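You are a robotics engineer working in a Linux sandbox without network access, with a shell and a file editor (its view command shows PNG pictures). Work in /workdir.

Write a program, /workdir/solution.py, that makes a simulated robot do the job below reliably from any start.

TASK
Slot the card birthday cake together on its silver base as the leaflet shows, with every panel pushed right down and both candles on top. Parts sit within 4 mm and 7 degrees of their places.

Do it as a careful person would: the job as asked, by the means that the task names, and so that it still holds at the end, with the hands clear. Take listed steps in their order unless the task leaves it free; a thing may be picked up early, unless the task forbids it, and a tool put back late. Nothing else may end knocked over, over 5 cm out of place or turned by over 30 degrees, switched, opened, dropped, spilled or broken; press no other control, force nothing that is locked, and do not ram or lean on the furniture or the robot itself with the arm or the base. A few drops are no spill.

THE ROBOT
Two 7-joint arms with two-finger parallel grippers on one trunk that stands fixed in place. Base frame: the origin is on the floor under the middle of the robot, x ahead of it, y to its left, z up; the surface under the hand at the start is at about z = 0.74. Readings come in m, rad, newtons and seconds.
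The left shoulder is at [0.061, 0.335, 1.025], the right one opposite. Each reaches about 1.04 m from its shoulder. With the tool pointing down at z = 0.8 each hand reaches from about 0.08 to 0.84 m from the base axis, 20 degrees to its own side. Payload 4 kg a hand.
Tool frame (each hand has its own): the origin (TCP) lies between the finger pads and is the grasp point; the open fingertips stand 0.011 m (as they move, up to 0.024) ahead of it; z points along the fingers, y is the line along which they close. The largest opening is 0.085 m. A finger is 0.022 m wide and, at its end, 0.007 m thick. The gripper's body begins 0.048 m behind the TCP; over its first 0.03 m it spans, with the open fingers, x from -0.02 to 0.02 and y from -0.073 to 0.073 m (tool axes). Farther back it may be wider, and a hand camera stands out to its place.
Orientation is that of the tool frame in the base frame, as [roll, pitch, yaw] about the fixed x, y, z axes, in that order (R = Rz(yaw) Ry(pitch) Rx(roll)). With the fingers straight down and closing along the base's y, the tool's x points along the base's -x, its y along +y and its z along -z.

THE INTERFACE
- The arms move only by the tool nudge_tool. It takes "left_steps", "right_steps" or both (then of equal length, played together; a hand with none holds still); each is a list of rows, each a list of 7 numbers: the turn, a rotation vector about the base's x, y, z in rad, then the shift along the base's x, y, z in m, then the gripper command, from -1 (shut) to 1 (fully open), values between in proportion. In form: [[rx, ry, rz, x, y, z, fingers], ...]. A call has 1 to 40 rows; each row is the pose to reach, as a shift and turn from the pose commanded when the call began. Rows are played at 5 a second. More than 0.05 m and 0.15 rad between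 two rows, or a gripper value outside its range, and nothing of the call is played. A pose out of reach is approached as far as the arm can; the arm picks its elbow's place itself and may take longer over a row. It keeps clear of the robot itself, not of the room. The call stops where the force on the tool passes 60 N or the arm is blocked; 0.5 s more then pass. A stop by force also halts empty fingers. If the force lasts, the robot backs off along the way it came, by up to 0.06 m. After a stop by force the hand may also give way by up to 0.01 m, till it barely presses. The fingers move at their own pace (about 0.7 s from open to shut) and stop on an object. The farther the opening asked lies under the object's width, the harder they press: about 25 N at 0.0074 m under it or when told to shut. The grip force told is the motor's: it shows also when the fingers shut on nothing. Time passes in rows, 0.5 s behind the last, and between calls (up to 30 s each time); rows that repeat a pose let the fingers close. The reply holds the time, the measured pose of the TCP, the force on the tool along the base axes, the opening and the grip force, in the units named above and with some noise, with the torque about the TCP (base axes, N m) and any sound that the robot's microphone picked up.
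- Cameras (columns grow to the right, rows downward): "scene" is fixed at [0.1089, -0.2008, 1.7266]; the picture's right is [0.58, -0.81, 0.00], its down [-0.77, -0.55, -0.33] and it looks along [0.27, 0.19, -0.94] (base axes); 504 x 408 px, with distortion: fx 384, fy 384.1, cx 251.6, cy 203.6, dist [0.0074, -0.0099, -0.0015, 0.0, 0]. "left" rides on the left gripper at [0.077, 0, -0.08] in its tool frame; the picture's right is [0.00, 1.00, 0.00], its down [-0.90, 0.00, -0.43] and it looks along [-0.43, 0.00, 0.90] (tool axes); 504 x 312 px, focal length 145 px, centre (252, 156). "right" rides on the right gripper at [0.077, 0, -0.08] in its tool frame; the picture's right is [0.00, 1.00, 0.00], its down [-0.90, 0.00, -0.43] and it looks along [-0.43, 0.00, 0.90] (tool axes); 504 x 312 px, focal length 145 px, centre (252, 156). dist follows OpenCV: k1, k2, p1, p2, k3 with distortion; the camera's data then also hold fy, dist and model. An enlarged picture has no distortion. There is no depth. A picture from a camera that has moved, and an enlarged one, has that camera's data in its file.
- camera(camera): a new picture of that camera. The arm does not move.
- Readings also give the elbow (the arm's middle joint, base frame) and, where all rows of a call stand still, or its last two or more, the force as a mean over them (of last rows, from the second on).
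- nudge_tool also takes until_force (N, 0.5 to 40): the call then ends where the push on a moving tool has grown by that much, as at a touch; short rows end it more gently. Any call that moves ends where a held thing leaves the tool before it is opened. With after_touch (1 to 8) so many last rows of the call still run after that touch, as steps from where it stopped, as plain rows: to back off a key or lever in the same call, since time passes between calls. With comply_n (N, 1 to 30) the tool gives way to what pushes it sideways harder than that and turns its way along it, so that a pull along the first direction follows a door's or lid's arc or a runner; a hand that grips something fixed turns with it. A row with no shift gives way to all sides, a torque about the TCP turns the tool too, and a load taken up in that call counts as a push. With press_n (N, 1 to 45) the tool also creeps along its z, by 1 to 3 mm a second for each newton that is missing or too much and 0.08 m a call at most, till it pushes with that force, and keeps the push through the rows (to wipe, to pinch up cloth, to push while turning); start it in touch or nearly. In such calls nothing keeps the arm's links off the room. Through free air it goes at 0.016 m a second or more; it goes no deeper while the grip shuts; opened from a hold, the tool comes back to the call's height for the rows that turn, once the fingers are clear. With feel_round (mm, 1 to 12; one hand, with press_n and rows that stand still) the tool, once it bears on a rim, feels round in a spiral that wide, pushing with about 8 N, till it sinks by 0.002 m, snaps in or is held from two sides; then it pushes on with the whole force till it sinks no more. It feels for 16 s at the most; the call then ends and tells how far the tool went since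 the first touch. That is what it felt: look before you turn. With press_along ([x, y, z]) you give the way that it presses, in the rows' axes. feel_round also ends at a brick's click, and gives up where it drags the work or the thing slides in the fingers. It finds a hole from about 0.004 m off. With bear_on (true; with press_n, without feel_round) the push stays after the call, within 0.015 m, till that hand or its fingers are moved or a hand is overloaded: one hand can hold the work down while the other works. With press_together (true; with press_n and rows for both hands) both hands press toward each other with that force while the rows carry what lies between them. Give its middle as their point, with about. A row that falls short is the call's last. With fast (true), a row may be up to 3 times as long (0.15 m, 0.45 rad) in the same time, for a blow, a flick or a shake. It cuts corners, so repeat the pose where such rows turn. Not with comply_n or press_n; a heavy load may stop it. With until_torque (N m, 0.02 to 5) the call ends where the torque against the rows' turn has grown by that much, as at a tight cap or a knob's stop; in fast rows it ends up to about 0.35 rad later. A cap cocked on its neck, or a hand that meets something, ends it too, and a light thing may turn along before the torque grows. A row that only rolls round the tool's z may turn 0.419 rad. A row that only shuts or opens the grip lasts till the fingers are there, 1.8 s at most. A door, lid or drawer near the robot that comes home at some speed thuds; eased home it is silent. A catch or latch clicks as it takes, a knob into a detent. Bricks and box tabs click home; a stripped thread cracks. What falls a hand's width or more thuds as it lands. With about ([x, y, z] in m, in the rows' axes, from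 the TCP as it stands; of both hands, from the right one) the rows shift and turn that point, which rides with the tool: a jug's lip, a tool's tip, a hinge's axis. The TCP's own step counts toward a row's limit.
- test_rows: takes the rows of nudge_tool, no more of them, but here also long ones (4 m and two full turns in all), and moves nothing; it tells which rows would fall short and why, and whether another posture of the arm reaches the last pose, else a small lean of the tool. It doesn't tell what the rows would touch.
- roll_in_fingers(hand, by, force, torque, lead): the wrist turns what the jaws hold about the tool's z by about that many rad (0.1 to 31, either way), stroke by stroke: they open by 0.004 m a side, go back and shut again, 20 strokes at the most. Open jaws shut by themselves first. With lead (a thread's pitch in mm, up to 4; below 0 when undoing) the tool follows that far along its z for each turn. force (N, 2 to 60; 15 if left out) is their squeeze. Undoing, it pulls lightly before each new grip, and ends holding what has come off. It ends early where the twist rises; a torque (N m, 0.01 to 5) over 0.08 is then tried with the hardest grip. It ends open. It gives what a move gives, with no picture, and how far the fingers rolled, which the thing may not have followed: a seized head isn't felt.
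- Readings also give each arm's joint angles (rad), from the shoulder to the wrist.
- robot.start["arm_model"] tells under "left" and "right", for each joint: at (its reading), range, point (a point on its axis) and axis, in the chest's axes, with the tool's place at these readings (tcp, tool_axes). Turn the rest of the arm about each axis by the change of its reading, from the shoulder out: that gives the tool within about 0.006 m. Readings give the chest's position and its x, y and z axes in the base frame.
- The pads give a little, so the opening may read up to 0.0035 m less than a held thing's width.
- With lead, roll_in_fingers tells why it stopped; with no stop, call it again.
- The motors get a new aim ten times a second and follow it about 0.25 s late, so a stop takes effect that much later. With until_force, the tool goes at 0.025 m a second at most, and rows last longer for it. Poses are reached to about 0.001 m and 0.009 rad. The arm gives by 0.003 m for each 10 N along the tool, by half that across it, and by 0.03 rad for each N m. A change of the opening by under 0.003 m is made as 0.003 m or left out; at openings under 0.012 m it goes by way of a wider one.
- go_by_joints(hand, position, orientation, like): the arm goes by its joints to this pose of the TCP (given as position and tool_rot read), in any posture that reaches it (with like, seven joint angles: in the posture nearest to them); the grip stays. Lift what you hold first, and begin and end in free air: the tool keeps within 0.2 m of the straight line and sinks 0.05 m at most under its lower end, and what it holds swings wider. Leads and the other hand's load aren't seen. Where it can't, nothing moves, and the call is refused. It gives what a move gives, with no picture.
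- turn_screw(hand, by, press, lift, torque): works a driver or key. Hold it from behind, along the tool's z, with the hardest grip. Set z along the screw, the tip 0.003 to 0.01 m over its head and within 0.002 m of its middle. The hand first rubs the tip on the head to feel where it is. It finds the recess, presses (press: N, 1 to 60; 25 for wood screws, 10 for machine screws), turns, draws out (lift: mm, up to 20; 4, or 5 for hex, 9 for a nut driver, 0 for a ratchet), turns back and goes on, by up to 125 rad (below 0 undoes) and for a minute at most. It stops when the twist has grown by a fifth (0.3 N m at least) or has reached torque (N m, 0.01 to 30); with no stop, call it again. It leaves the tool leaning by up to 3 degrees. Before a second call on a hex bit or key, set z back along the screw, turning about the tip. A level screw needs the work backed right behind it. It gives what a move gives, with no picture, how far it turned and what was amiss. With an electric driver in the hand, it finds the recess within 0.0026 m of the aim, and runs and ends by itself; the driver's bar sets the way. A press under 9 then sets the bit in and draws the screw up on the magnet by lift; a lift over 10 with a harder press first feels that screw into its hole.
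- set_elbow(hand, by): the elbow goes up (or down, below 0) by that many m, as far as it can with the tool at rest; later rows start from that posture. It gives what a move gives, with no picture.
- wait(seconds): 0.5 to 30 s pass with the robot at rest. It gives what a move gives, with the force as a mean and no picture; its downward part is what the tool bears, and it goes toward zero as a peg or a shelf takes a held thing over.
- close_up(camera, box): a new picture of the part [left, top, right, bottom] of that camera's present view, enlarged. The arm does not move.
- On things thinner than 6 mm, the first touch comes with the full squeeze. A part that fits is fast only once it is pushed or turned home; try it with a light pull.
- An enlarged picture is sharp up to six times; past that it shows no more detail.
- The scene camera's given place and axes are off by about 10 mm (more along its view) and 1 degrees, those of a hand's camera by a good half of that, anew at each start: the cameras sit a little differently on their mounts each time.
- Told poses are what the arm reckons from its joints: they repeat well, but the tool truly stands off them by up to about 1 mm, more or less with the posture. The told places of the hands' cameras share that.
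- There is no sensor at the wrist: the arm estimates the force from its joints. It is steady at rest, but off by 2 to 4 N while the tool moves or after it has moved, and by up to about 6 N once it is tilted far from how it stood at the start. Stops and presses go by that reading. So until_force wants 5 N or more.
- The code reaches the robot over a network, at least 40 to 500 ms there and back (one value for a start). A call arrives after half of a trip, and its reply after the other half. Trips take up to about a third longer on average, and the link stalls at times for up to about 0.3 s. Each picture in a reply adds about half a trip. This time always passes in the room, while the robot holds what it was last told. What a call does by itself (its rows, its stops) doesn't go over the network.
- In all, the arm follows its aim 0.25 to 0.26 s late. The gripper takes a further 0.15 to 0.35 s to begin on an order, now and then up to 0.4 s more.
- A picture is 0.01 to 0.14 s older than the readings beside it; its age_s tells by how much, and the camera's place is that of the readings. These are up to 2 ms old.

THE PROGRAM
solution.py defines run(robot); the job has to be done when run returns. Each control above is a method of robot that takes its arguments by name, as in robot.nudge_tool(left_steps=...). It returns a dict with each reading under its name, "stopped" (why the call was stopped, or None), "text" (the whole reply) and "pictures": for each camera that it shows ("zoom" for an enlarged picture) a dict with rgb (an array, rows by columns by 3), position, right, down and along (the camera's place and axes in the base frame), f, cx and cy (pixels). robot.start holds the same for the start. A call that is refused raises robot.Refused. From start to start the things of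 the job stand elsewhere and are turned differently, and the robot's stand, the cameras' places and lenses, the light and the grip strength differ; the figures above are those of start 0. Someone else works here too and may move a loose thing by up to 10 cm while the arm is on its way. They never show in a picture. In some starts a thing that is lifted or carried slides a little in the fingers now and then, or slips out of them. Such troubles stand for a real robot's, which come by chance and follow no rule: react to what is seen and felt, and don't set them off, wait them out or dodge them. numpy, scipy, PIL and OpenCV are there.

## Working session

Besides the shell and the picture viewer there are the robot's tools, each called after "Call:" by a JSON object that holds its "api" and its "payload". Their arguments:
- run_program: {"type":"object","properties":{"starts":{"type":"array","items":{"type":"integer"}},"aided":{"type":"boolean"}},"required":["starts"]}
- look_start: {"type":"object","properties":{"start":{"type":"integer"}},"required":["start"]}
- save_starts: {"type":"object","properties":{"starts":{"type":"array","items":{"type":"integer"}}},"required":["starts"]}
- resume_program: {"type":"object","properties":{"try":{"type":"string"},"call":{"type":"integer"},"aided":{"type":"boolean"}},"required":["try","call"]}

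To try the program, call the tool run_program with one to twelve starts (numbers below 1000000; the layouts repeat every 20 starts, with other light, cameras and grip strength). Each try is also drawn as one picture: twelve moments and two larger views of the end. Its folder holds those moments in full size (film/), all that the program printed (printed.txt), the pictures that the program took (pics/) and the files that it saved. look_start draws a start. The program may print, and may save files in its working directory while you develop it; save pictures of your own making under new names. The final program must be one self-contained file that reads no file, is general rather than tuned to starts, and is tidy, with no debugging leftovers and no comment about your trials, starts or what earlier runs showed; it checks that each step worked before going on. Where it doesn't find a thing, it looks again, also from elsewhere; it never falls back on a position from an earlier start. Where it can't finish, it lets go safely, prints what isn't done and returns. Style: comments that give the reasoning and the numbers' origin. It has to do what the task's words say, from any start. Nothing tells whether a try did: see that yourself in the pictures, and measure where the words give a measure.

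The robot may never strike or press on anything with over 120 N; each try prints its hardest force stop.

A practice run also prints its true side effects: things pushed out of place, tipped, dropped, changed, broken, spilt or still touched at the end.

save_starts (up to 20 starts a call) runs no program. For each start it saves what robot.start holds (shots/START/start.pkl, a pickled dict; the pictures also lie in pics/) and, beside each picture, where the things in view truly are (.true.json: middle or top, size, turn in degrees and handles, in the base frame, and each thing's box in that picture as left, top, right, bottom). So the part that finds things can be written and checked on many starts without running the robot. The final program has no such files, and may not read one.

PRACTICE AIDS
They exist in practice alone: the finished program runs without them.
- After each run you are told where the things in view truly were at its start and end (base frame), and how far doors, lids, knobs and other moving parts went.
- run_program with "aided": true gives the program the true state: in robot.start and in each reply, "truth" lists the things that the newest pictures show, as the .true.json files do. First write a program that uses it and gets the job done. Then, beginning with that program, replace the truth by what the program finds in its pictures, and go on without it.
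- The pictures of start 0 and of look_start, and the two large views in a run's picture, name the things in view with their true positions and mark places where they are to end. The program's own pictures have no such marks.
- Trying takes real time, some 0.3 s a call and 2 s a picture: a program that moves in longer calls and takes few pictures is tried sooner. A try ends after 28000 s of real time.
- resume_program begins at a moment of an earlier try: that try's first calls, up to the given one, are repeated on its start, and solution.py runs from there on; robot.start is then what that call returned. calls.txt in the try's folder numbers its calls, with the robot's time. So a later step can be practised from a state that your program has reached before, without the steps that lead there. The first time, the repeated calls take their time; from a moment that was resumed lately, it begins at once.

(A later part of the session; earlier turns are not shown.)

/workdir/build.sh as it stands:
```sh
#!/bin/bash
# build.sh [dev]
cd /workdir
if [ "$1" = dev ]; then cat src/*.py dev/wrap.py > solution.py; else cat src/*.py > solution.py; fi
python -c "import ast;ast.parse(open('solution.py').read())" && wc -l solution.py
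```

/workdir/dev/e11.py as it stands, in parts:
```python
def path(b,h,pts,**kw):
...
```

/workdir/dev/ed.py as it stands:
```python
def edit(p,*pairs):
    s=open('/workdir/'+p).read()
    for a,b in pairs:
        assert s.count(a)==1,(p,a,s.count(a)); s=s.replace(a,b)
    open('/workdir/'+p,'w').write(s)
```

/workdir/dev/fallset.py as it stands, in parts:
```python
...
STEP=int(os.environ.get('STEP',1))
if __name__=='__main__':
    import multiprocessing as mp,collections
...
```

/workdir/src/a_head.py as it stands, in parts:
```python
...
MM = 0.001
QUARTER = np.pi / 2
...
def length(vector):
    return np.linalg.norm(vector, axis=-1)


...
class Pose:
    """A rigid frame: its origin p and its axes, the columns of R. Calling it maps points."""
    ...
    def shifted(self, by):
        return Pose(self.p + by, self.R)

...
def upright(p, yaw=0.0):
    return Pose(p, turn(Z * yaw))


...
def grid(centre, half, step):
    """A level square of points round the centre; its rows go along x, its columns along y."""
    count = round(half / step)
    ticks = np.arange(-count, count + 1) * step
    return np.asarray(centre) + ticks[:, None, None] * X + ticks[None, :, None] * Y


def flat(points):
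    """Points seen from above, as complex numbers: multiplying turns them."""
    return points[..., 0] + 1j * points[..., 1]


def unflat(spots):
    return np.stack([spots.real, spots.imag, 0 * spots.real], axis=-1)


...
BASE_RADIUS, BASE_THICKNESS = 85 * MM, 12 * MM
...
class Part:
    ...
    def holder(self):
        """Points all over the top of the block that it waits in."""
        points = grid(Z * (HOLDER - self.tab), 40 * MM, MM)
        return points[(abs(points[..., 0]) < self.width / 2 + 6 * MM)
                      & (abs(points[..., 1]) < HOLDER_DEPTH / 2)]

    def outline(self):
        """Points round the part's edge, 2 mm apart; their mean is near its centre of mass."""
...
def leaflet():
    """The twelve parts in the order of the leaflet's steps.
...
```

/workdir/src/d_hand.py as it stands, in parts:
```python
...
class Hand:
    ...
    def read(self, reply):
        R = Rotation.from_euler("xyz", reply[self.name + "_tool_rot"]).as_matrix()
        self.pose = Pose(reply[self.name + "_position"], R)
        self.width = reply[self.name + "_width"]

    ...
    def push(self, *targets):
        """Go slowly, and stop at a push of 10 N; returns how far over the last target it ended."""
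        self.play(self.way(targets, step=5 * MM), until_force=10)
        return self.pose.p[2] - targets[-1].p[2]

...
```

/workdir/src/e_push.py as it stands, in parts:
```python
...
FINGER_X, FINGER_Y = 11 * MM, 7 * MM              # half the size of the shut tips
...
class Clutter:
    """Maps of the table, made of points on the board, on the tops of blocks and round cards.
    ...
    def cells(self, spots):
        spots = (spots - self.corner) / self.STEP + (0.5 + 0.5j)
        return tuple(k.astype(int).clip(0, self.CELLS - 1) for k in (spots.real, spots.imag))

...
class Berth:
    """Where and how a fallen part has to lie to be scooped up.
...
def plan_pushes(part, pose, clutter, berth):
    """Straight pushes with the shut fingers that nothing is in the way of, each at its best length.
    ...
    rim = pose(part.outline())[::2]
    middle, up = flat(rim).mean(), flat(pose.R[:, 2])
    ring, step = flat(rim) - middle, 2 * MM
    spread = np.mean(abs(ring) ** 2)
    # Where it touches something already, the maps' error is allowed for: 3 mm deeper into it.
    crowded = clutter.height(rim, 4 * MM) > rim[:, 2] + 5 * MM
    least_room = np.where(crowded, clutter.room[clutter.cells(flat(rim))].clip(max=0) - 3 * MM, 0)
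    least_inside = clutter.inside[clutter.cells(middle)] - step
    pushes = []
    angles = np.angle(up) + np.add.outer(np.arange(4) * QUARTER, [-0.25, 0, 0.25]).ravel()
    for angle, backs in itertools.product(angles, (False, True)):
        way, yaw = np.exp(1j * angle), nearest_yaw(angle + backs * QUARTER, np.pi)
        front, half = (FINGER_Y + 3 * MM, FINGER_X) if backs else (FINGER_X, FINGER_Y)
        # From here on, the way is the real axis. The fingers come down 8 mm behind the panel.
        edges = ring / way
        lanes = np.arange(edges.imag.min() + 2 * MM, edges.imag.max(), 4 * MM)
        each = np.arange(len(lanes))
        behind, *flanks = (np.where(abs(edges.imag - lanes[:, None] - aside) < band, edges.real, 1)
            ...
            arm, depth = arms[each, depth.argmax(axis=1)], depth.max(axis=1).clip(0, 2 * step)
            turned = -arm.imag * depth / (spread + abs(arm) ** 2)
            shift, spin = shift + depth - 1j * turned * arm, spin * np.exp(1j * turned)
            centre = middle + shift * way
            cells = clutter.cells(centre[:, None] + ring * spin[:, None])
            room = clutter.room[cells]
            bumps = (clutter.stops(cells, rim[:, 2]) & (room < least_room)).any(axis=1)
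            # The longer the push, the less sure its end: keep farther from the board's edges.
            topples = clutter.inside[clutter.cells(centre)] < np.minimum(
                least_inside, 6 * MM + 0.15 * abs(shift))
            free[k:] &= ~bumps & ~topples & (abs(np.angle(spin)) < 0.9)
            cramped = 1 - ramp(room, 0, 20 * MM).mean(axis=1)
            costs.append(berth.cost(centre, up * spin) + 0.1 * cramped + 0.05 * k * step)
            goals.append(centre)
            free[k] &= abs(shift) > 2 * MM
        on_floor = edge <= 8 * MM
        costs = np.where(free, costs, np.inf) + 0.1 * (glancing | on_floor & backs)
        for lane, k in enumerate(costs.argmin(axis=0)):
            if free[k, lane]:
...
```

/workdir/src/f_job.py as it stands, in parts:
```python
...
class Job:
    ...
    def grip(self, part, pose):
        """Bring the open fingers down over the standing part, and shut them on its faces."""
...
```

```bash
cd /workdir && sed -n 1,60p dev/e14.py | cut -c1-200; cat runs/018_start41/printed.txt | cut -c1-200 | head -30; echo; cat runs/019_start1/printed.txt | cut -c1-200| head -30; echo; cat runs/026_start43/printed.txt | cut -c1-200 | head -30
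```

```text
def run(robot):
    b=Bot(robot); b.v=False
    def card():
        t=[t for t in b.last['truth'] if t['name'].startswith('tall pink')]
        return (t[0]['centre'],t[0]['yaw'],t[0]['tilt'],t[0]['foot_top_z']) if t else None
    def mv(tag,p=None,**k):
        o=b.move('left',p,**k)
        print(tag,o['left_position'],np.round(o['left_ft_force'],1).tolist(),o['left_width'],card())
        return o
    c=np.array(card()[0]); top=c[0]-0.0485
    w=0.04; lean=0.1
    R=Ry(-lean)@ori(PI/2)
    print('tool z',R[:,2].round(2))
    tip=lambda x,z: np.array([x,c[1]+.005,z])+np.array([np.cos(lean),0,np.sin(lean)])*w/2-R[:,2]*0.0215
    p=tip(top-.004,.90)
    o=robot.go_by_joints(hand='left',position=p.tolist(),orientation=Rot.from_matrix(R).as_euler('xyz').tolist(),like=[0,0.3,0,1.6,0,1.3,1.57]); b.last=o; b.p['left']=p; b.R['left']=R
    mv('over',tip(top-.004,.765),g=gw(w))
    o=mv('touch',tip(top-.004,.745),step=.002,until_force=5)
    p0=np.array(o['left_position']); print('touch z rel',p0[2]-tip(0,.75)[2])
    p0[2]+=0.0010
    for slope in (0.3,0.8):
        c2=np.array(card()[0]); p0[0]=tip(c2[0]-.0485-.004,0)[0]
        mv('start',p0+[0,0,.004]); mv('start',p0)
        mv('push',p0+[.008,0,0],step=.002)
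        mv('sweep',p0+[.008+.015,0,.015*slope],step=.002)
        mv('up',b.p['left']+[0,0,.01])
    c2=np.array(card()[0])
    mv('over',np.r_[c2[0]+.01,c2[1],.80],R=ori(PI),g=gw(.03))
    o=mv('press',np.r_[c2[0]+.01,c2[1],.765],step=.002,until_force=6)
    mv('drag',b.p['left']+[-.03,0,0],step=.005)
    mv('drag',b.p['left']+[-.03,0.01,0],R=ori(PI+.5),step=.005,rs=.05)
    mv('up',b.p['left']+[0,0,.03])
over [0.5827, 0.1858, 0.7984] [-0.4, 3.9, 21.4] 0.0161 ([0.581, 0.185, 0.798], -73.0, 2, [0.75, 0.847], [0.465, 0.015])
STOP stopped in row 4 (left hand): the force on the tool changed by as much as was asked; the commanded pose now lies on the row's line, as far along as the tool got []
press [0.5846, 0.1859, 0.7988] [-0.6, 1.6, 3.0] 0.0161 ([0.581, 0.185, 0.798], -73.0, 3, [0.75, 0.847], [0.465, 0.015])
load [0.5853, 0.1862, 0.7985] [0.1, 1.7, 6.5] 0.0161 ([0.582, 0.185, 0.798], -73.0, 4, [0.75, 0.847], [0.465, 0.015])
drag [0.5858, 0.1938, 0.7996] [-1.0, -2.8, 8.5] 0.0164 ([0.582, 0.19, 0.799], -73.0, 6, [0.747, 0.852], [0.465, 0.015])
drag [0.5481, 0.1968, 0.8007] [3.2, 0.7, 6.9] 0.0164 ([0.552, 0.191, 0.8], -96.0, 8, [0.745, 0.855], [0.465, 0.015])
drag [0.5286, 0.1839, 0.7988] [3.7, -0.5, 8.9] 0.0164 ([0.531, 0.179, 0.799], -162.0, 7, [0.747, 0.851], [0.465, 0.015])
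up [0.5244, 0.1855, 0.8451] [0.2, 0.6, -0.7] 0.0161 ([0.529, 0.186, 0.798], -163.0, 9, [0.75, 0.846], [0.465, 0.015])

STOP None ['right hand out of reach, approached as far as the arm can: row 12 (row 12: joint 6, 7 at its end (1 is at the shoulder); short by 0.001 m and 0.122 rad)']
STOP None ['right hand out of reach, approached as far as the arm can: row 3 (row 3: joint 6, 7 at its end (1 is at the shoulder); short by 0.002 m and 0.052 rad)']
0 0.0
0.006 0.0061
0.014 0.0141
0.03 0.0301
STOP None ['right hand out of reach, approached as far as the arm can: row 1 (row 1: joint 6, 7 at its end (1 is at the shoulder); short by 0.006 m and 0.105 rad)']
laid [0.4648, 0.1643, 0.9018] [-0.2, 1.3, -1.0] 0.0301 ([0.465, 0.164, 0.751], 0.0, 90, [0.75, 0.752], [0.465, 0.015])
over [0.465, 0.1639, 0.7848] [-0.4, 0.6, -0.4] 0.02 ([0.465, 0.164, 0.751], 0.0, 90, [0.75, 0.752], [0.465, 0.015])
STOP stopped in row 8 (left hand): the force on the tool changed by as much as was asked; the commanded pose now lies on the row's line, as far along as the tool got []
press [0.465, 0.1637, 0.7767] [-0.5, 0.6, 0.5] 0.02 ([0.465, 0.164, 0.751], 0.0, 90, [0.75, 0.752], [0.465, 0.015])
load [0.4652, 0.1636, 0.7766] [-1.6, 0.8, 7.6] 0.02 ([0.465, 0.164, 0.751], 0.0, 90, [0.75, 0.752], [0.465, 0.015])
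drag [0.4174, 0.1635, 0.7767] [2.8, 1.0, 4.8] 0.02 ([0.431, 0.164, 0.751], 0.0, 90, [0.75, 0.752], [0.465, 0.015])
turn [0.417, 0.1643, 0.7763] [1.8, 0.0, 6.5] 0.02 ([0.431, 0.165, 0.751], 0.0, 90, [0.75, 0.752], [0.465, 0.015])
back [0.4641, 0.1593, 0.7766] [-3.7, 1.8, 9.3] 0.02 ([0.455, 0.163, 0.751], -6.0, 90, [0.75, 0.752], [0.465, 0.015])
up [0.4648, 0.1593, 0.7939] [0.0, -0.4, -0.8] 0.02 ([0.455, 0.163, 0.751], -6.0, 90, [0.75, 0.752], [0.465, 0.015])

The cake is built.
```

```bash
cd /workdir && ./build.sh && for r in runs/054* runs/055* runs/056*; do grep -A60 'FORCED' $r/log.txt | python -c "
import sys,re
on=False
for l in sys.stdin:
    if 'FORCED' in l: on=True; print('$r'[5:],l.split('DROP')[1].strip()[:50],end=' -> ')
    elif on and ('fallen_candle at' in l or 'retrieve' in l or 'LANDED' in l): on=False; print(l.strip()[6:100])
"; done 2>/dev/null | head -40; cat dev/x12.py | head -30; cat runs/054_start64/log.txt | grep -v 'unwind\|track_base' | tail -20 | cut -c1-200
```

```text
1813 solution.py
054_start62 #39 row 1 of 17 at [327.0, 54.0, 922.0] -> ANDED #48 k 1 edge -45.0 [([-30.0, 3.0, 6.0], -90.0, 106), ([-1.0, -76.0, 27.0], -90.0, 0)]
054_start62 #57 row 2 of 17 at [326.0, -26.0, 960.0] -> LANDED #66 k 2 edge -44.0 [([-29.0, 80.0, 6.0], -90.0, 106), ([29.0, 2.0, 7.0], -90.0, 102)]
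054_start63 #39 row 4 of 17 at [351.0, 48.0, 959.0] -> ANDED #48 k 4 edge -48.0 [([27.0, 2.0, 6.0], -90.0, 102), ([-2.0, -78.0, 26.0], -90.0, 0)]
054_start63 #57 row 1 of 17 at [326.0, -25.0, 923.0] -> LANDED #66 k 1 edge -47.0 [([28.0, 81.0, 6.0], -90.0, 102), ([27.0, 1.0, 6.0], -90.0, 103)]
054_start64 #39 row 7 of 17 at [339.0, 86.0, 960.0] -> ANDED #48 k 7 edge -45.0 [([62.0, 1.0, 12.0], -69.0, 71), ([-1.0, -78.0, 26.0], -90.0, 0)]
054_start64 #57 row 3 of 17 at [289.0, 28.0, 960.0] -> LANDED #66 k 3 edge -44.0 [([62.0, 79.0, 12.0], -69.0, 71), ([-29.0, -1.0, 5.0], -90.0, 106)]
054_start65 #49 row 4 of 17 at [301.0, -67.0, 960.0] -> LANDED #58 k 4 edge -44.0 [([0.0, 80.0, 26.0], -90.0, 0), ([-28.0, -2.0, 5.0], -90.0, 106)]
054_start65 #67 row 2 of 17 at [276.0, 7.0, 960.0] -> LANDED #76 k 2 edge -45.0 [([-30.0, 3.0, 5.0], -90.0, 106), ([-29.0, -80.0, 5.0], -90.0, 106)]
054_start67 #39 row 4 of 17 at [452.0, -17.0, 960.0] -> ANDED #48 k 4 edge -43.0 [([-2.0, 82.0, 26.0], -90.0, 0), ([38.0, 5.0, 6.0], -91.0, 77)]
054_start67 #57 row 5 of 17 at [465.0, 44.0, 961.0] -> LANDED #66 k 5 edge -43.0 [([23.0, -5.0, 26.0], -73.0, 0), ([38.0, -75.0, 6.0], -91.0, 77)]
054_start68 #39 row 2 of 17 at [425.0, 55.0, 958.0] -> ANDED #48 k 2 edge -47.0 [([-29.0, 4.0, 6.0], -90.0, 106), ([-1.0, -77.0, 27.0], -90.0, 0)]
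054_start68 #57 row 4 of 17 at [452.0, -17.0, 960.0] -> LANDED #66 k 4 edge -47.0 [([-29.0, 83.0, 6.0], -90.0, 106), ([-6.0, 7.0, 35.0], -92.0, 15)]
054_start69 #39 row 7 of 17 at [390.0, 37.0, 959.0] -> LANDED #48 k 7 edge -44.0 [([38.0, -9.0, 27.0], -63.0, 0), ([-2.0, -77.0, 27.0], -90.0, 0)]
054_start69 #57 row 1 of 17 at [327.0, -24.0, 923.0] -> LANDED #66 k 1 edge -44.0 [([39.0, 69.0, 27.0], -63.0, 0), ([-30.0, 1.0, 6.0], -90.0, 106)]
054_start70 #39 row 2 of 17 at [426.0, -77.0, 960.0] -> ANDED #48 k 2 edge -45.0 [([1.0, 83.0, 26.0], -90.0, 0), ([1.0, 4.0, 26.0], -90.0, 0)]
054_start70 #57 row 4 of 17 at [452.0, -3.0, 960.0] -> LANDED #66 k 4 edge -44.0 [([1.0, 3.0, 26.0], -90.0, 0), ([1.0, -76.0, 26.0], -90.0, 0)]
054_start71 #39 row 7 of 17 at [389.0, -64.0, 960.0] -> ANDED #48 k 7 edge -43.0 [([64.0, 1.0, 11.0], -73.0, 72), ([2.0, -78.0, 26.0], -90.0, 0)]
054_start71 #57 row 7 of 17 at [388.0, -109.0, 959.0] -> LANDED #66 k 7 edge -43.0 [([64.0, 81.0, 11.0], -73.0, 72), ([63.0, -0.0, 10.0], -112.0, 74)]
054_start72 #39 row 4 of 17 at [401.0, 147.0, 959.0] -> LANDED #48 k 4 edge -46.0 [([35.0, 3.0, 1.0], -90.0, 90), ([-2.0, -75.0, 27.0], -90.0, 0)]
054_start72 #57 row 4 of 17 at [401.0, 82.0, 960.0] -> LANDED #66 k 4 edge -45.0 [([36.0, 82.0, 1.0], -90.0, 90), ([31.0, 4.0, 7.0], -90.0, 101)]
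055_start62 #42 row 5 of 17 at [364.0, 40.0, 960.0] -> 49 match_fallen_candle at [374.0, 43.0, 759.0] up -9 tilt 70 score 0.83 err [-1.3, -0.9, -0.3]
055_start62 #268 row 5 of 17 at [364.0, -10.0, 960.0] -> #275 match_fallen_candle at [368.0, -11.0, 760.0] up 15 tilt 74 score 0.85 err [-1.9, -0.2, 1.
055_start67 #42 row 4 of 17 at [454.0, -20.0, 960.0] -> 49 match_fallen_candle at [457.0, -55.0, 752.0] up -58 tilt 91 score 0.95 err [0.7, 0.5, 0.6] 
055_start71 #42 row 3 of 17 at [339.0, -124.0, 961.0] -> 49 match_fallen_candle at [357.0, -127.0, 757.0] up 0 tilt 100 score 0.83 err [-1.7, -2.0, 1.3
056_start62 #42 row 1 of 17 at [325.0, 54.0, 922.0] -> 056_start62 #166 row 2 of 17 at [326.0, -26.0, 960.0] -> #173 match_fallen_candle at [297.0, -24.0, 756.0] up -180 tilt 105 score 0.84 err [0.1, -0.2, 
056_start64 #42 row 1 of 17 at [277.0, 24.0, 923.0] -> 49 match_fallen_candle at [248.0, 24.0, 755.0] up -180 tilt 105 score 0.76 err [-0.2, -0.8, -1
056_start64 #186 row 2 of 17 at [276.0, 105.0, 959.0] -> #193 match_fallen_candle at [248.0, 105.0, 755.0] up -180 tilt 105 score 0.77 err [0.8, -0.8, 
056_start71 #42 row 3 of 17 at [340.0, -124.0, 961.0] -> 056_start71 #157 row 5 of 17 at [365.0, -53.0, 960.0] -> #164 match_fallen_candle at [365.0, -43.0, 753.0] up 9 tilt 90 score 0.88 err [-2.1, -2.2, 1.5
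056_start72 #42 row 2 of 17 at [376.0, 75.0, 959.0] -> #49 match_fallen_candle at [401.0, 75.0, 758.0] up -0 tilt 101 score 0.82 err [-0.8, -1.5, 1.0
056_start72 #167 row 2 of 17 at [375.0, 154.0, 960.0] -> #174 match_fallen_candle at [404.0, 153.0, 758.0] up -0 tilt 101 score 0.83 err [-0.7, -1.5, 0
# where do dropped candles land?
def _ddo(job):
    job.find_base(); job.calibrate(job.worker); job.go_aside(job.worker); job.calibrate(job.watcher); job.take_stock()
    job.todo=job.parts[10:]+job.parts[:10]; rng=_DROP['rng']
    for n,part in enumerate(job.parts[10:]):
        job.go_aside(job.watcher); job.go_aside(job.worker)
        guess=job.stands[part]; job.hands.sort(key=lambda h:-h.side*(guess.p[1]-job.base.p[1]))
        pose=job.look_closely(part,guess,0)
        if not pose: continue
        job.take(part,pose); _DROP['n']=1; _DROP['k']=int(rng.choice([1,1,1,2,2,3,4,5,6,7]))
        with suppress(Slipped): job.inspect(part)
        job.go_aside(job.watcher); job.go_aside(job.worker)
        r=Rescue(job,part); r.use(job.worker)
        for aside in (-.06,.06):
            spot=guess.p+X*.02; over=pointing_down(spot+Y*aside,r.hand.neutral)*Pose(-r.hand.camera.p)
            with suppress(job.robot.Refused,Trouble):
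                job.go_high(r.hand,over.at_height(job.base.p[2]+HOVER).p); r.hand.look(np.r_[spot[:2],r.clutter.board]+corners([-0.11,-0.11,0],[0.11,0.11,0]))
        _log('LANDED #%d k'%(len(_REC)-1),_DROP['k'],'edge',_r(job.board[:,0].min()-guess.p[0],0),[(_r(np.array(t['centre'])-guess.p,0),t['yaw'],t['tilt']) for t in _ST['truth'] if 'candle' in t['name']])
    raise Trouble('done')
Job.do=_ddo
_run2=run
def run(robot):
    _seed(robot); _run2(robot)
  56.4 #30 survey medium cream panel [([32.0, -290.0], -90), ([-23.0, -290.0], -90), ([86.0, -289.0], -90), ([-73.0, -290.0], -91), ([-127.0, -289.0], -89)] 
  56.4 #30 survey low cream panel [([-79.0, -290.0], -91), ([-135.0, -289.0], -90), ([31.0, -290.0], -90), ([-27.0, -290.0], -90), ([86.0, -291.0], -90)] 
  56.4 #30 survey low cream panel [([-79.0, -290.0], -91), ([-135.0, -289.0], -90), ([31.0, -290.0], -90), ([-27.0, -290.0], -90), ([86.0, -291.0], -90)] 
  56.4 #30 survey candle [([-138.0, 38.0], 90), ([-139.0, -39.0], 90)] 
  56.4 #30 survey candle [([-138.0, 38.0], 90), ([-139.0, -39.0], 90)] 
  63.1 #34 match_standing from guess [0.3, 1.4, 0.0] yaw 89.8 err [1.6, -0.8, 0.9] tyaw -90.0 ttilt 0 
  74.2 #37 push short 0.1 lat [-0.28, -0.1] F [-0.2, 0.4, 0.3]  
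  75.5 #38 take candle None 
  78.1 TEXT #39 heard: thud
  78.1 FORCED DROP #39 row 7 of 17 at [339.0, 86.0, 960.0]
  79.4 TROUBLE #40 forced
  99.8 LANDED #48 k 7 edge -45.0 [([62.0, 1.0, 12.0], -69.0, 71), ([-1.0, -78.0, 26.0], -90.0, 0)]
 108.0 #52 match_standing from guess [0.4, -0.5, 0.0] yaw 90.2 err [0.9, -0.6, 0.9] tyaw -90.0 ttilt 0 
 119.9 #55 push short -0.1 lat [-0.21, 0.08] F [-0.8, 0.6, 3.5]  
 121.2 #56 take candle None 
 123.0 TEXT #57 heard: thud
 123.0 FORCED DROP #57 row 3 of 17 at [289.0, 28.0, 960.0]
 124.3 TROUBLE #58 forced
 139.4 LANDED #66 k 3 edge -44.0 [([62.0, 79.0, 12.0], -69.0, 71), ([-29.0, -1.0, 5.0], -90.0, 106)]
 139.4 TROUBLE #66 done
```

```bash
cd /workdir && cat > dev/t42.py <<'E'
"""offline: candle pushes with the cake present, on a crude quasi-static model"""
import sys,types; sys.path.insert(0,'.'); sys.path.insert(0,'dev')
import numpy as np, cv2
src=''.join(open('src/'+f).read() for f in 'a_head.py b_see.py c_parts.py d_hand.py e_push.py f_job.py'.split())
S=types.ModuleType('S'); sys.modules['S']=S; exec(src,S.__dict__)
globals().update({k:v for k,v in S.__dict__.items() if k[0]!='_'})
def world(B,other=True,placed=False):
    base=upright([*B,.762]); parts=leaflet()
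    g=grid(base.p-Z*.012,.48,.0015).reshape(-1,3); d=g-base.p
    board=g[(d[:,0]>-.185)&(d[:,0]<.135)&(abs(d[:,1])<.39)]
    stands={}
    for k,x in enumerate((.087,.031,-.025,-.081,-.137)):
        stands[parts[k]]=upright(base.p+[x,.29,-.003],QUARTER); stands[parts[5+k]]=upright(base.p+[x,-.29,-.012],QUARTER)
    stands[parts[10]]=upright(base.p+[-.14,.04,-.012],QUARTER); stands[parts[11]]=upright(base.p+[-.14,-.04,-.012],QUARTER)
    disc=grid(base.p,BASE_RADIUS,MM)
    cards=[(base*p.place)(p.outline()) for p in parts[:10]]
    if other: cards.append(stands[parts[11]](parts[11].outline()))
    if placed: cards.append((base*parts[11].place)(parts[11].outline()))
    cl=Clutter(board,[disc[length(disc-base.p)<BASE_RADIUS],*[s(p.holder()) for p,s in stands.items()]],cards)
    return base,board,cl,parts[10]
def lying(part,mid,up):
    u=unflat(np.array(up)); R=np.c_[np.cross(Z,u),Z,u]; R[:,0]=np.cross(R[:,1],R[:,2])
    P=Pose([0,0,0],R); return P.shifted(np.r_[mid.real,mid.imag,.751]-P(part.outline()).mean(0))
def simulate(part,pose,push,cl,rng):
    rim=flat(pose(part.outline())); mid=rim.mean(); ring=rim-mid; up=flat(pose.R[:,2]); spread=np.mean(abs(ring)**2)*.7
    err=(rng.normal()+1j*rng.normal())*.0015
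    a,b=flat(push.start.p)+err,flat(push.end.p)+err; ax=flat(push.start.R[:,0])
    gx,gy=np.gradient(cl.room)
    def apply(r,n,d):
        nonlocal mid,ring,up
        c=(np.conj(r)*n).imag; f=d/(1+c*c/spread); mid+=f*n; t=np.exp(1j*f*c/spread); ring=ring*t; up*=t
    way=(b-a)/abs(b-a)
    for tip in np.linspace(a,b,int(abs(b-a)/.0005)+2):
        for it in range(12):
            q=(mid+ring-tip)/ax; dx,dy=FINGER_X-abs(q.real),FINGER_Y+.002-abs(q.imag); d=np.minimum(dx,dy); i=d.argmax(); worst=d[i]
            if d[i]>0:
                n=(np.sign(q[i].real) if dx[i]<dy[i] else 1j*np.sign(q[i].imag))*ax
                n=n+.7*way; n/=abs(n); apply(ring[i],n,d[i])
            c=cl.cells(mid+ring); r=np.where(cl.heights[c]>cl.board+.005,cl.room[c],1); i=r.argmin()
            if r[i]<0:
                n=gx[c[0][i],c[1][i]]+1j*gy[c[0][i],c[1][i]]
                if abs(n)>0: apply(ring[i],n/abs(n),.0003)
            elif worst<.0002: break
        if worst>.003: break
    return lying(part,mid,up)
def draw(cl,part,poses,pushes,B):
    h=np.clip((cl.heights-cl.board+.012)*2500,0,255).astype(np.uint8); im=cv2.cvtColor(cv2.resize(h,None,fx=3,fy=3,interpolation=0),cv2.COLOR_GRAY2BGR)
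    px=lambda s:np.c_[((s-cl.corner)/cl.STEP*3).imag,((s-cl.corner)/cl.STEP*3).real].astype(np.int32)+1
    for k,p in enumerate(poses): cv2.polylines(im,[px(flat(p(part.outline())))],True,(0,255,255) if k else (0,0,255))
    for p in pushes: q=px(flat(np.array([p.start.p,p.end.p]))); cv2.arrowedLine(im,tuple(map(int,q[0])),tuple(map(int,q[1])),(255,100,0),1,tipLength=.15)
    c=px(np.array([B[0]+1j*B[1]]))[0]; return im[c[1]-310:c[1]+120,c[0]-330:c[0]+330]
def solve(W,mid,up,rng,n=25):
    base,board,cl,part=W; pose=lying(part,flat(base.p)+mid,up); berth=Berth(board,part,pose(part.outline()).mean(0)); poses=[pose]; pushes=[]; duds=[]
    for k in range(n):
        m=pose(part.outline()).mean(0)
        if cl.inside[cl.cells(flat(pose(Z*.023)))]==0: return 'OFF',poses,pushes
        seen=lying(part,flat(m)+(rng.normal()+1j*rng.normal())*.001,flat(pose.R[:,2])*np.exp(.02j*rng.normal()))
        if berth.grip(seen) is not None: return 'ok',poses,pushes
        opts=plan_pushes(part,seen,cl,berth)
        if not opts: return 'NONE',poses,pushes
        p=min(opts,key=lambda p:p.cost+.05*sum(length(p.start.p-d)<.015 for d in duds))
        new=simulate(part,pose,p,cl,rng); ends=np.outer([0,part.height],Z)
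        duds=[] if length(new(ends)-pose(ends)).max()>.004 else duds+[p.start.p]
        pose=new; poses.append(pose); pushes.append(p)
    return 'STUCK',poses,pushes
CASES=[(-.104-.007j,-109),(-.104+.002j,-122),(-.114-.001j,-126),(-.168+.039j,180),(-.105+.04j,0),(-.108+.07j,58),(-.102+.028j,-9),(-.14+.0j,10),(-.17+.0j,80),(-.11+.06j,-130),(-.11-.05j,30),(-.12+.005j,170)]
if __name__=='__main__':
    B=(.515,.015); W=world(B,other=sys.argv[1]=='1',placed=sys.argv[1]=='0'); rng=np.random.default_rng(int(sys.argv[2]) if len(sys.argv)>2 else 0); ims=[]; out=[]
    for mid,up in CASES:
        r,poses,pushes=solve(W,mid,np.exp(1j*np.radians(up)),rng); out.append('%s%d'%(r,len(pushes)))
        im=draw(W[2],W[3],poses,pushes,B).copy(); cv2.putText(im,out[-1],(5,20),0,.7,(0,255,0),2); ims.append(cv2.resize(im,None,fx=.75,fy=.75,interpolation=cv2.INTER_AREA))
    print(' '.join(out))
    cv2.imwrite('view/a%s.png'%sys.argv[1],np.vstack([np.hstack(ims[i:i+3]) for i in range(0,12,3)]))
E
(time python dev/t42.py 1) 2>&1 | grep -v '^$\|user\|sys' & (python dev/t42.py 0); wait
```

```text
STUCK25 NONE9 STUCK25 OFF2 ok4 ok6 ok8 STUCK25 STUCK25 ok6 ok5 STUCK25
STUCK25 STUCK25 STUCK25 OFF2 ok4 ok8 ok7 STUCK25 STUCK25 ok7 STUCK25 STUCK25
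real	2m7.364s
```

View /workdir/view/a0.png

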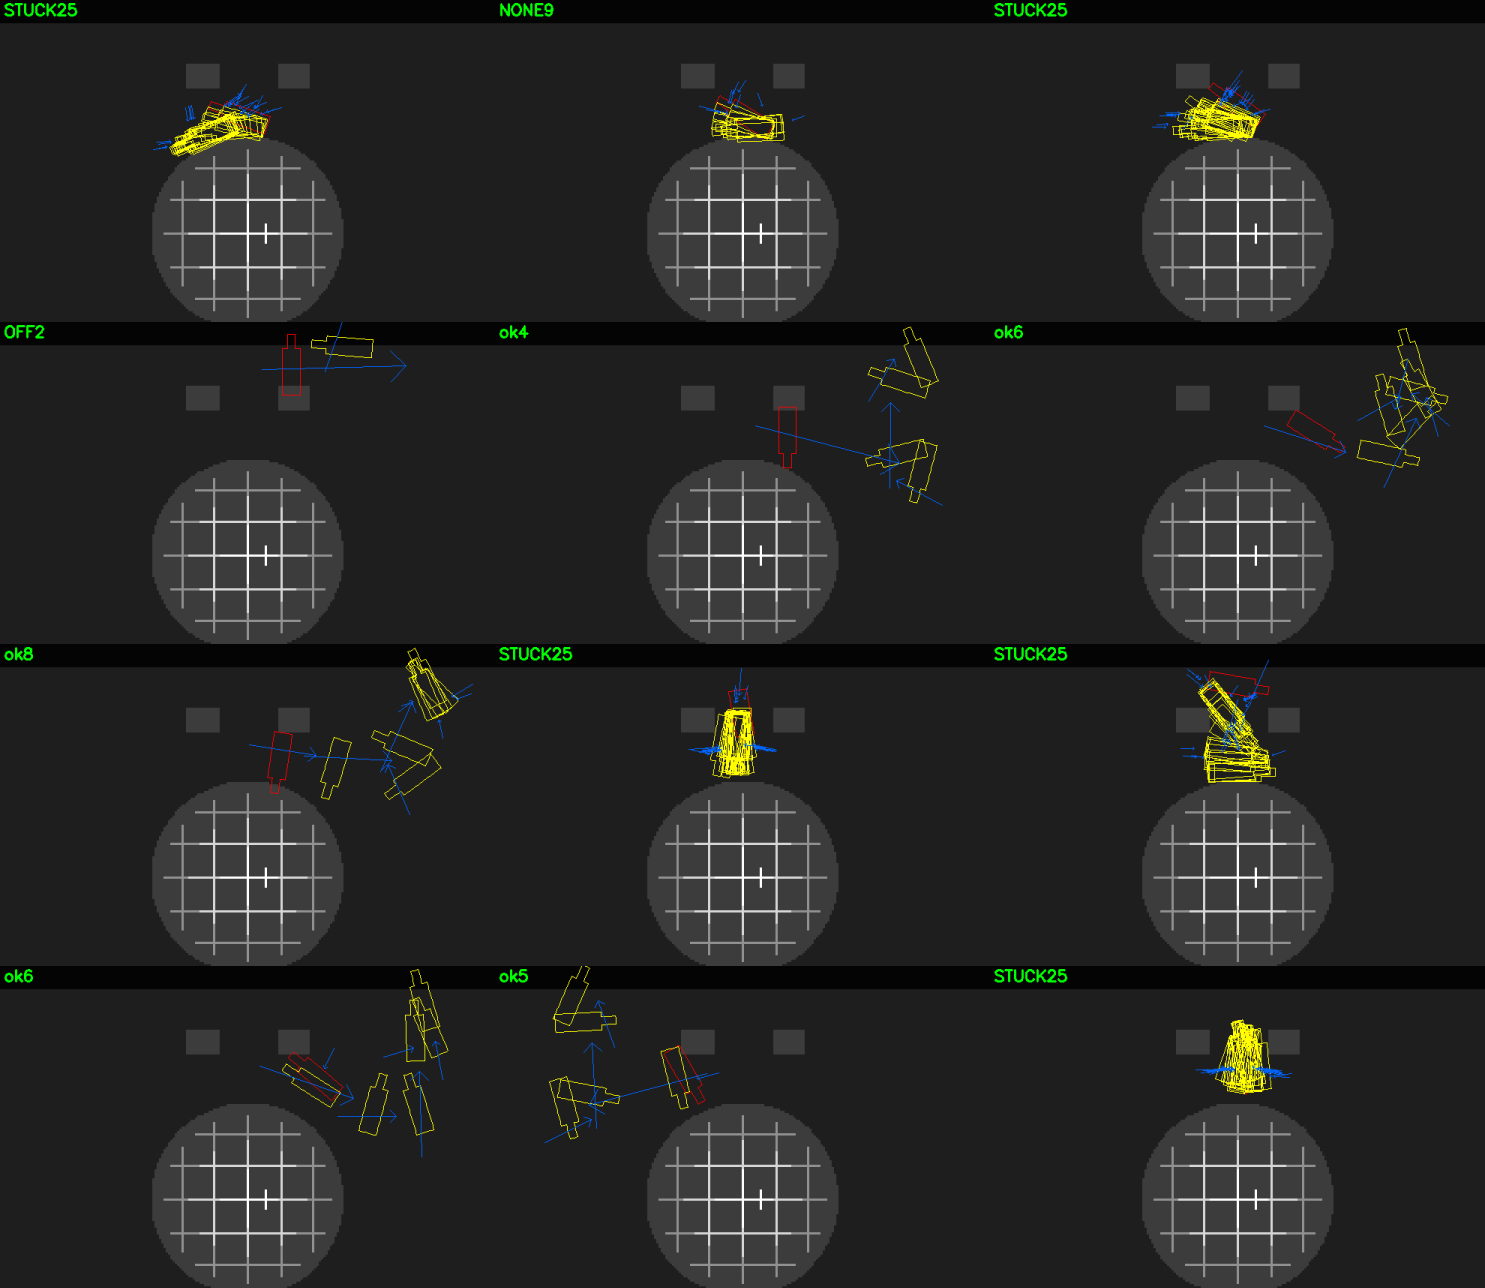

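```bash
cd /workdir && PYTHONPATH=dev python - <<'E'
from ed import edit
edit('src/e_push.py',
('''            topples = clutter.inside[clutter.cells(centre)] < np.minimum(
                least_inside, 6 * MM + 0.15 * abs(shift))
''','''            topples = clutter.inside[clutter.cells(centre)] < np.minimum(
                least_inside + drift * (abs(shift) - 25 * MM).clip(0), 6 * MM + drift * abs(shift))
'''),
('''    pushes = []
''','''    drift = 0.15 if part.tiers else 0.3           # sideways, for each unit of length
    pushes = []
'''))
E
python dev/t42.py 1 & python dev/t42.py 0; wait
```

```text
STUCK25 NONE9 STUCK25 ok6 ok7 ok7 ok8 STUCK25 STUCK25 ok7 ok6 STUCK25
STUCK25 STUCK25 STUCK25 ok5 ok7 ok7 STUCK25 STUCK25 STUCK25 ok6 ok6 STUCK25
```

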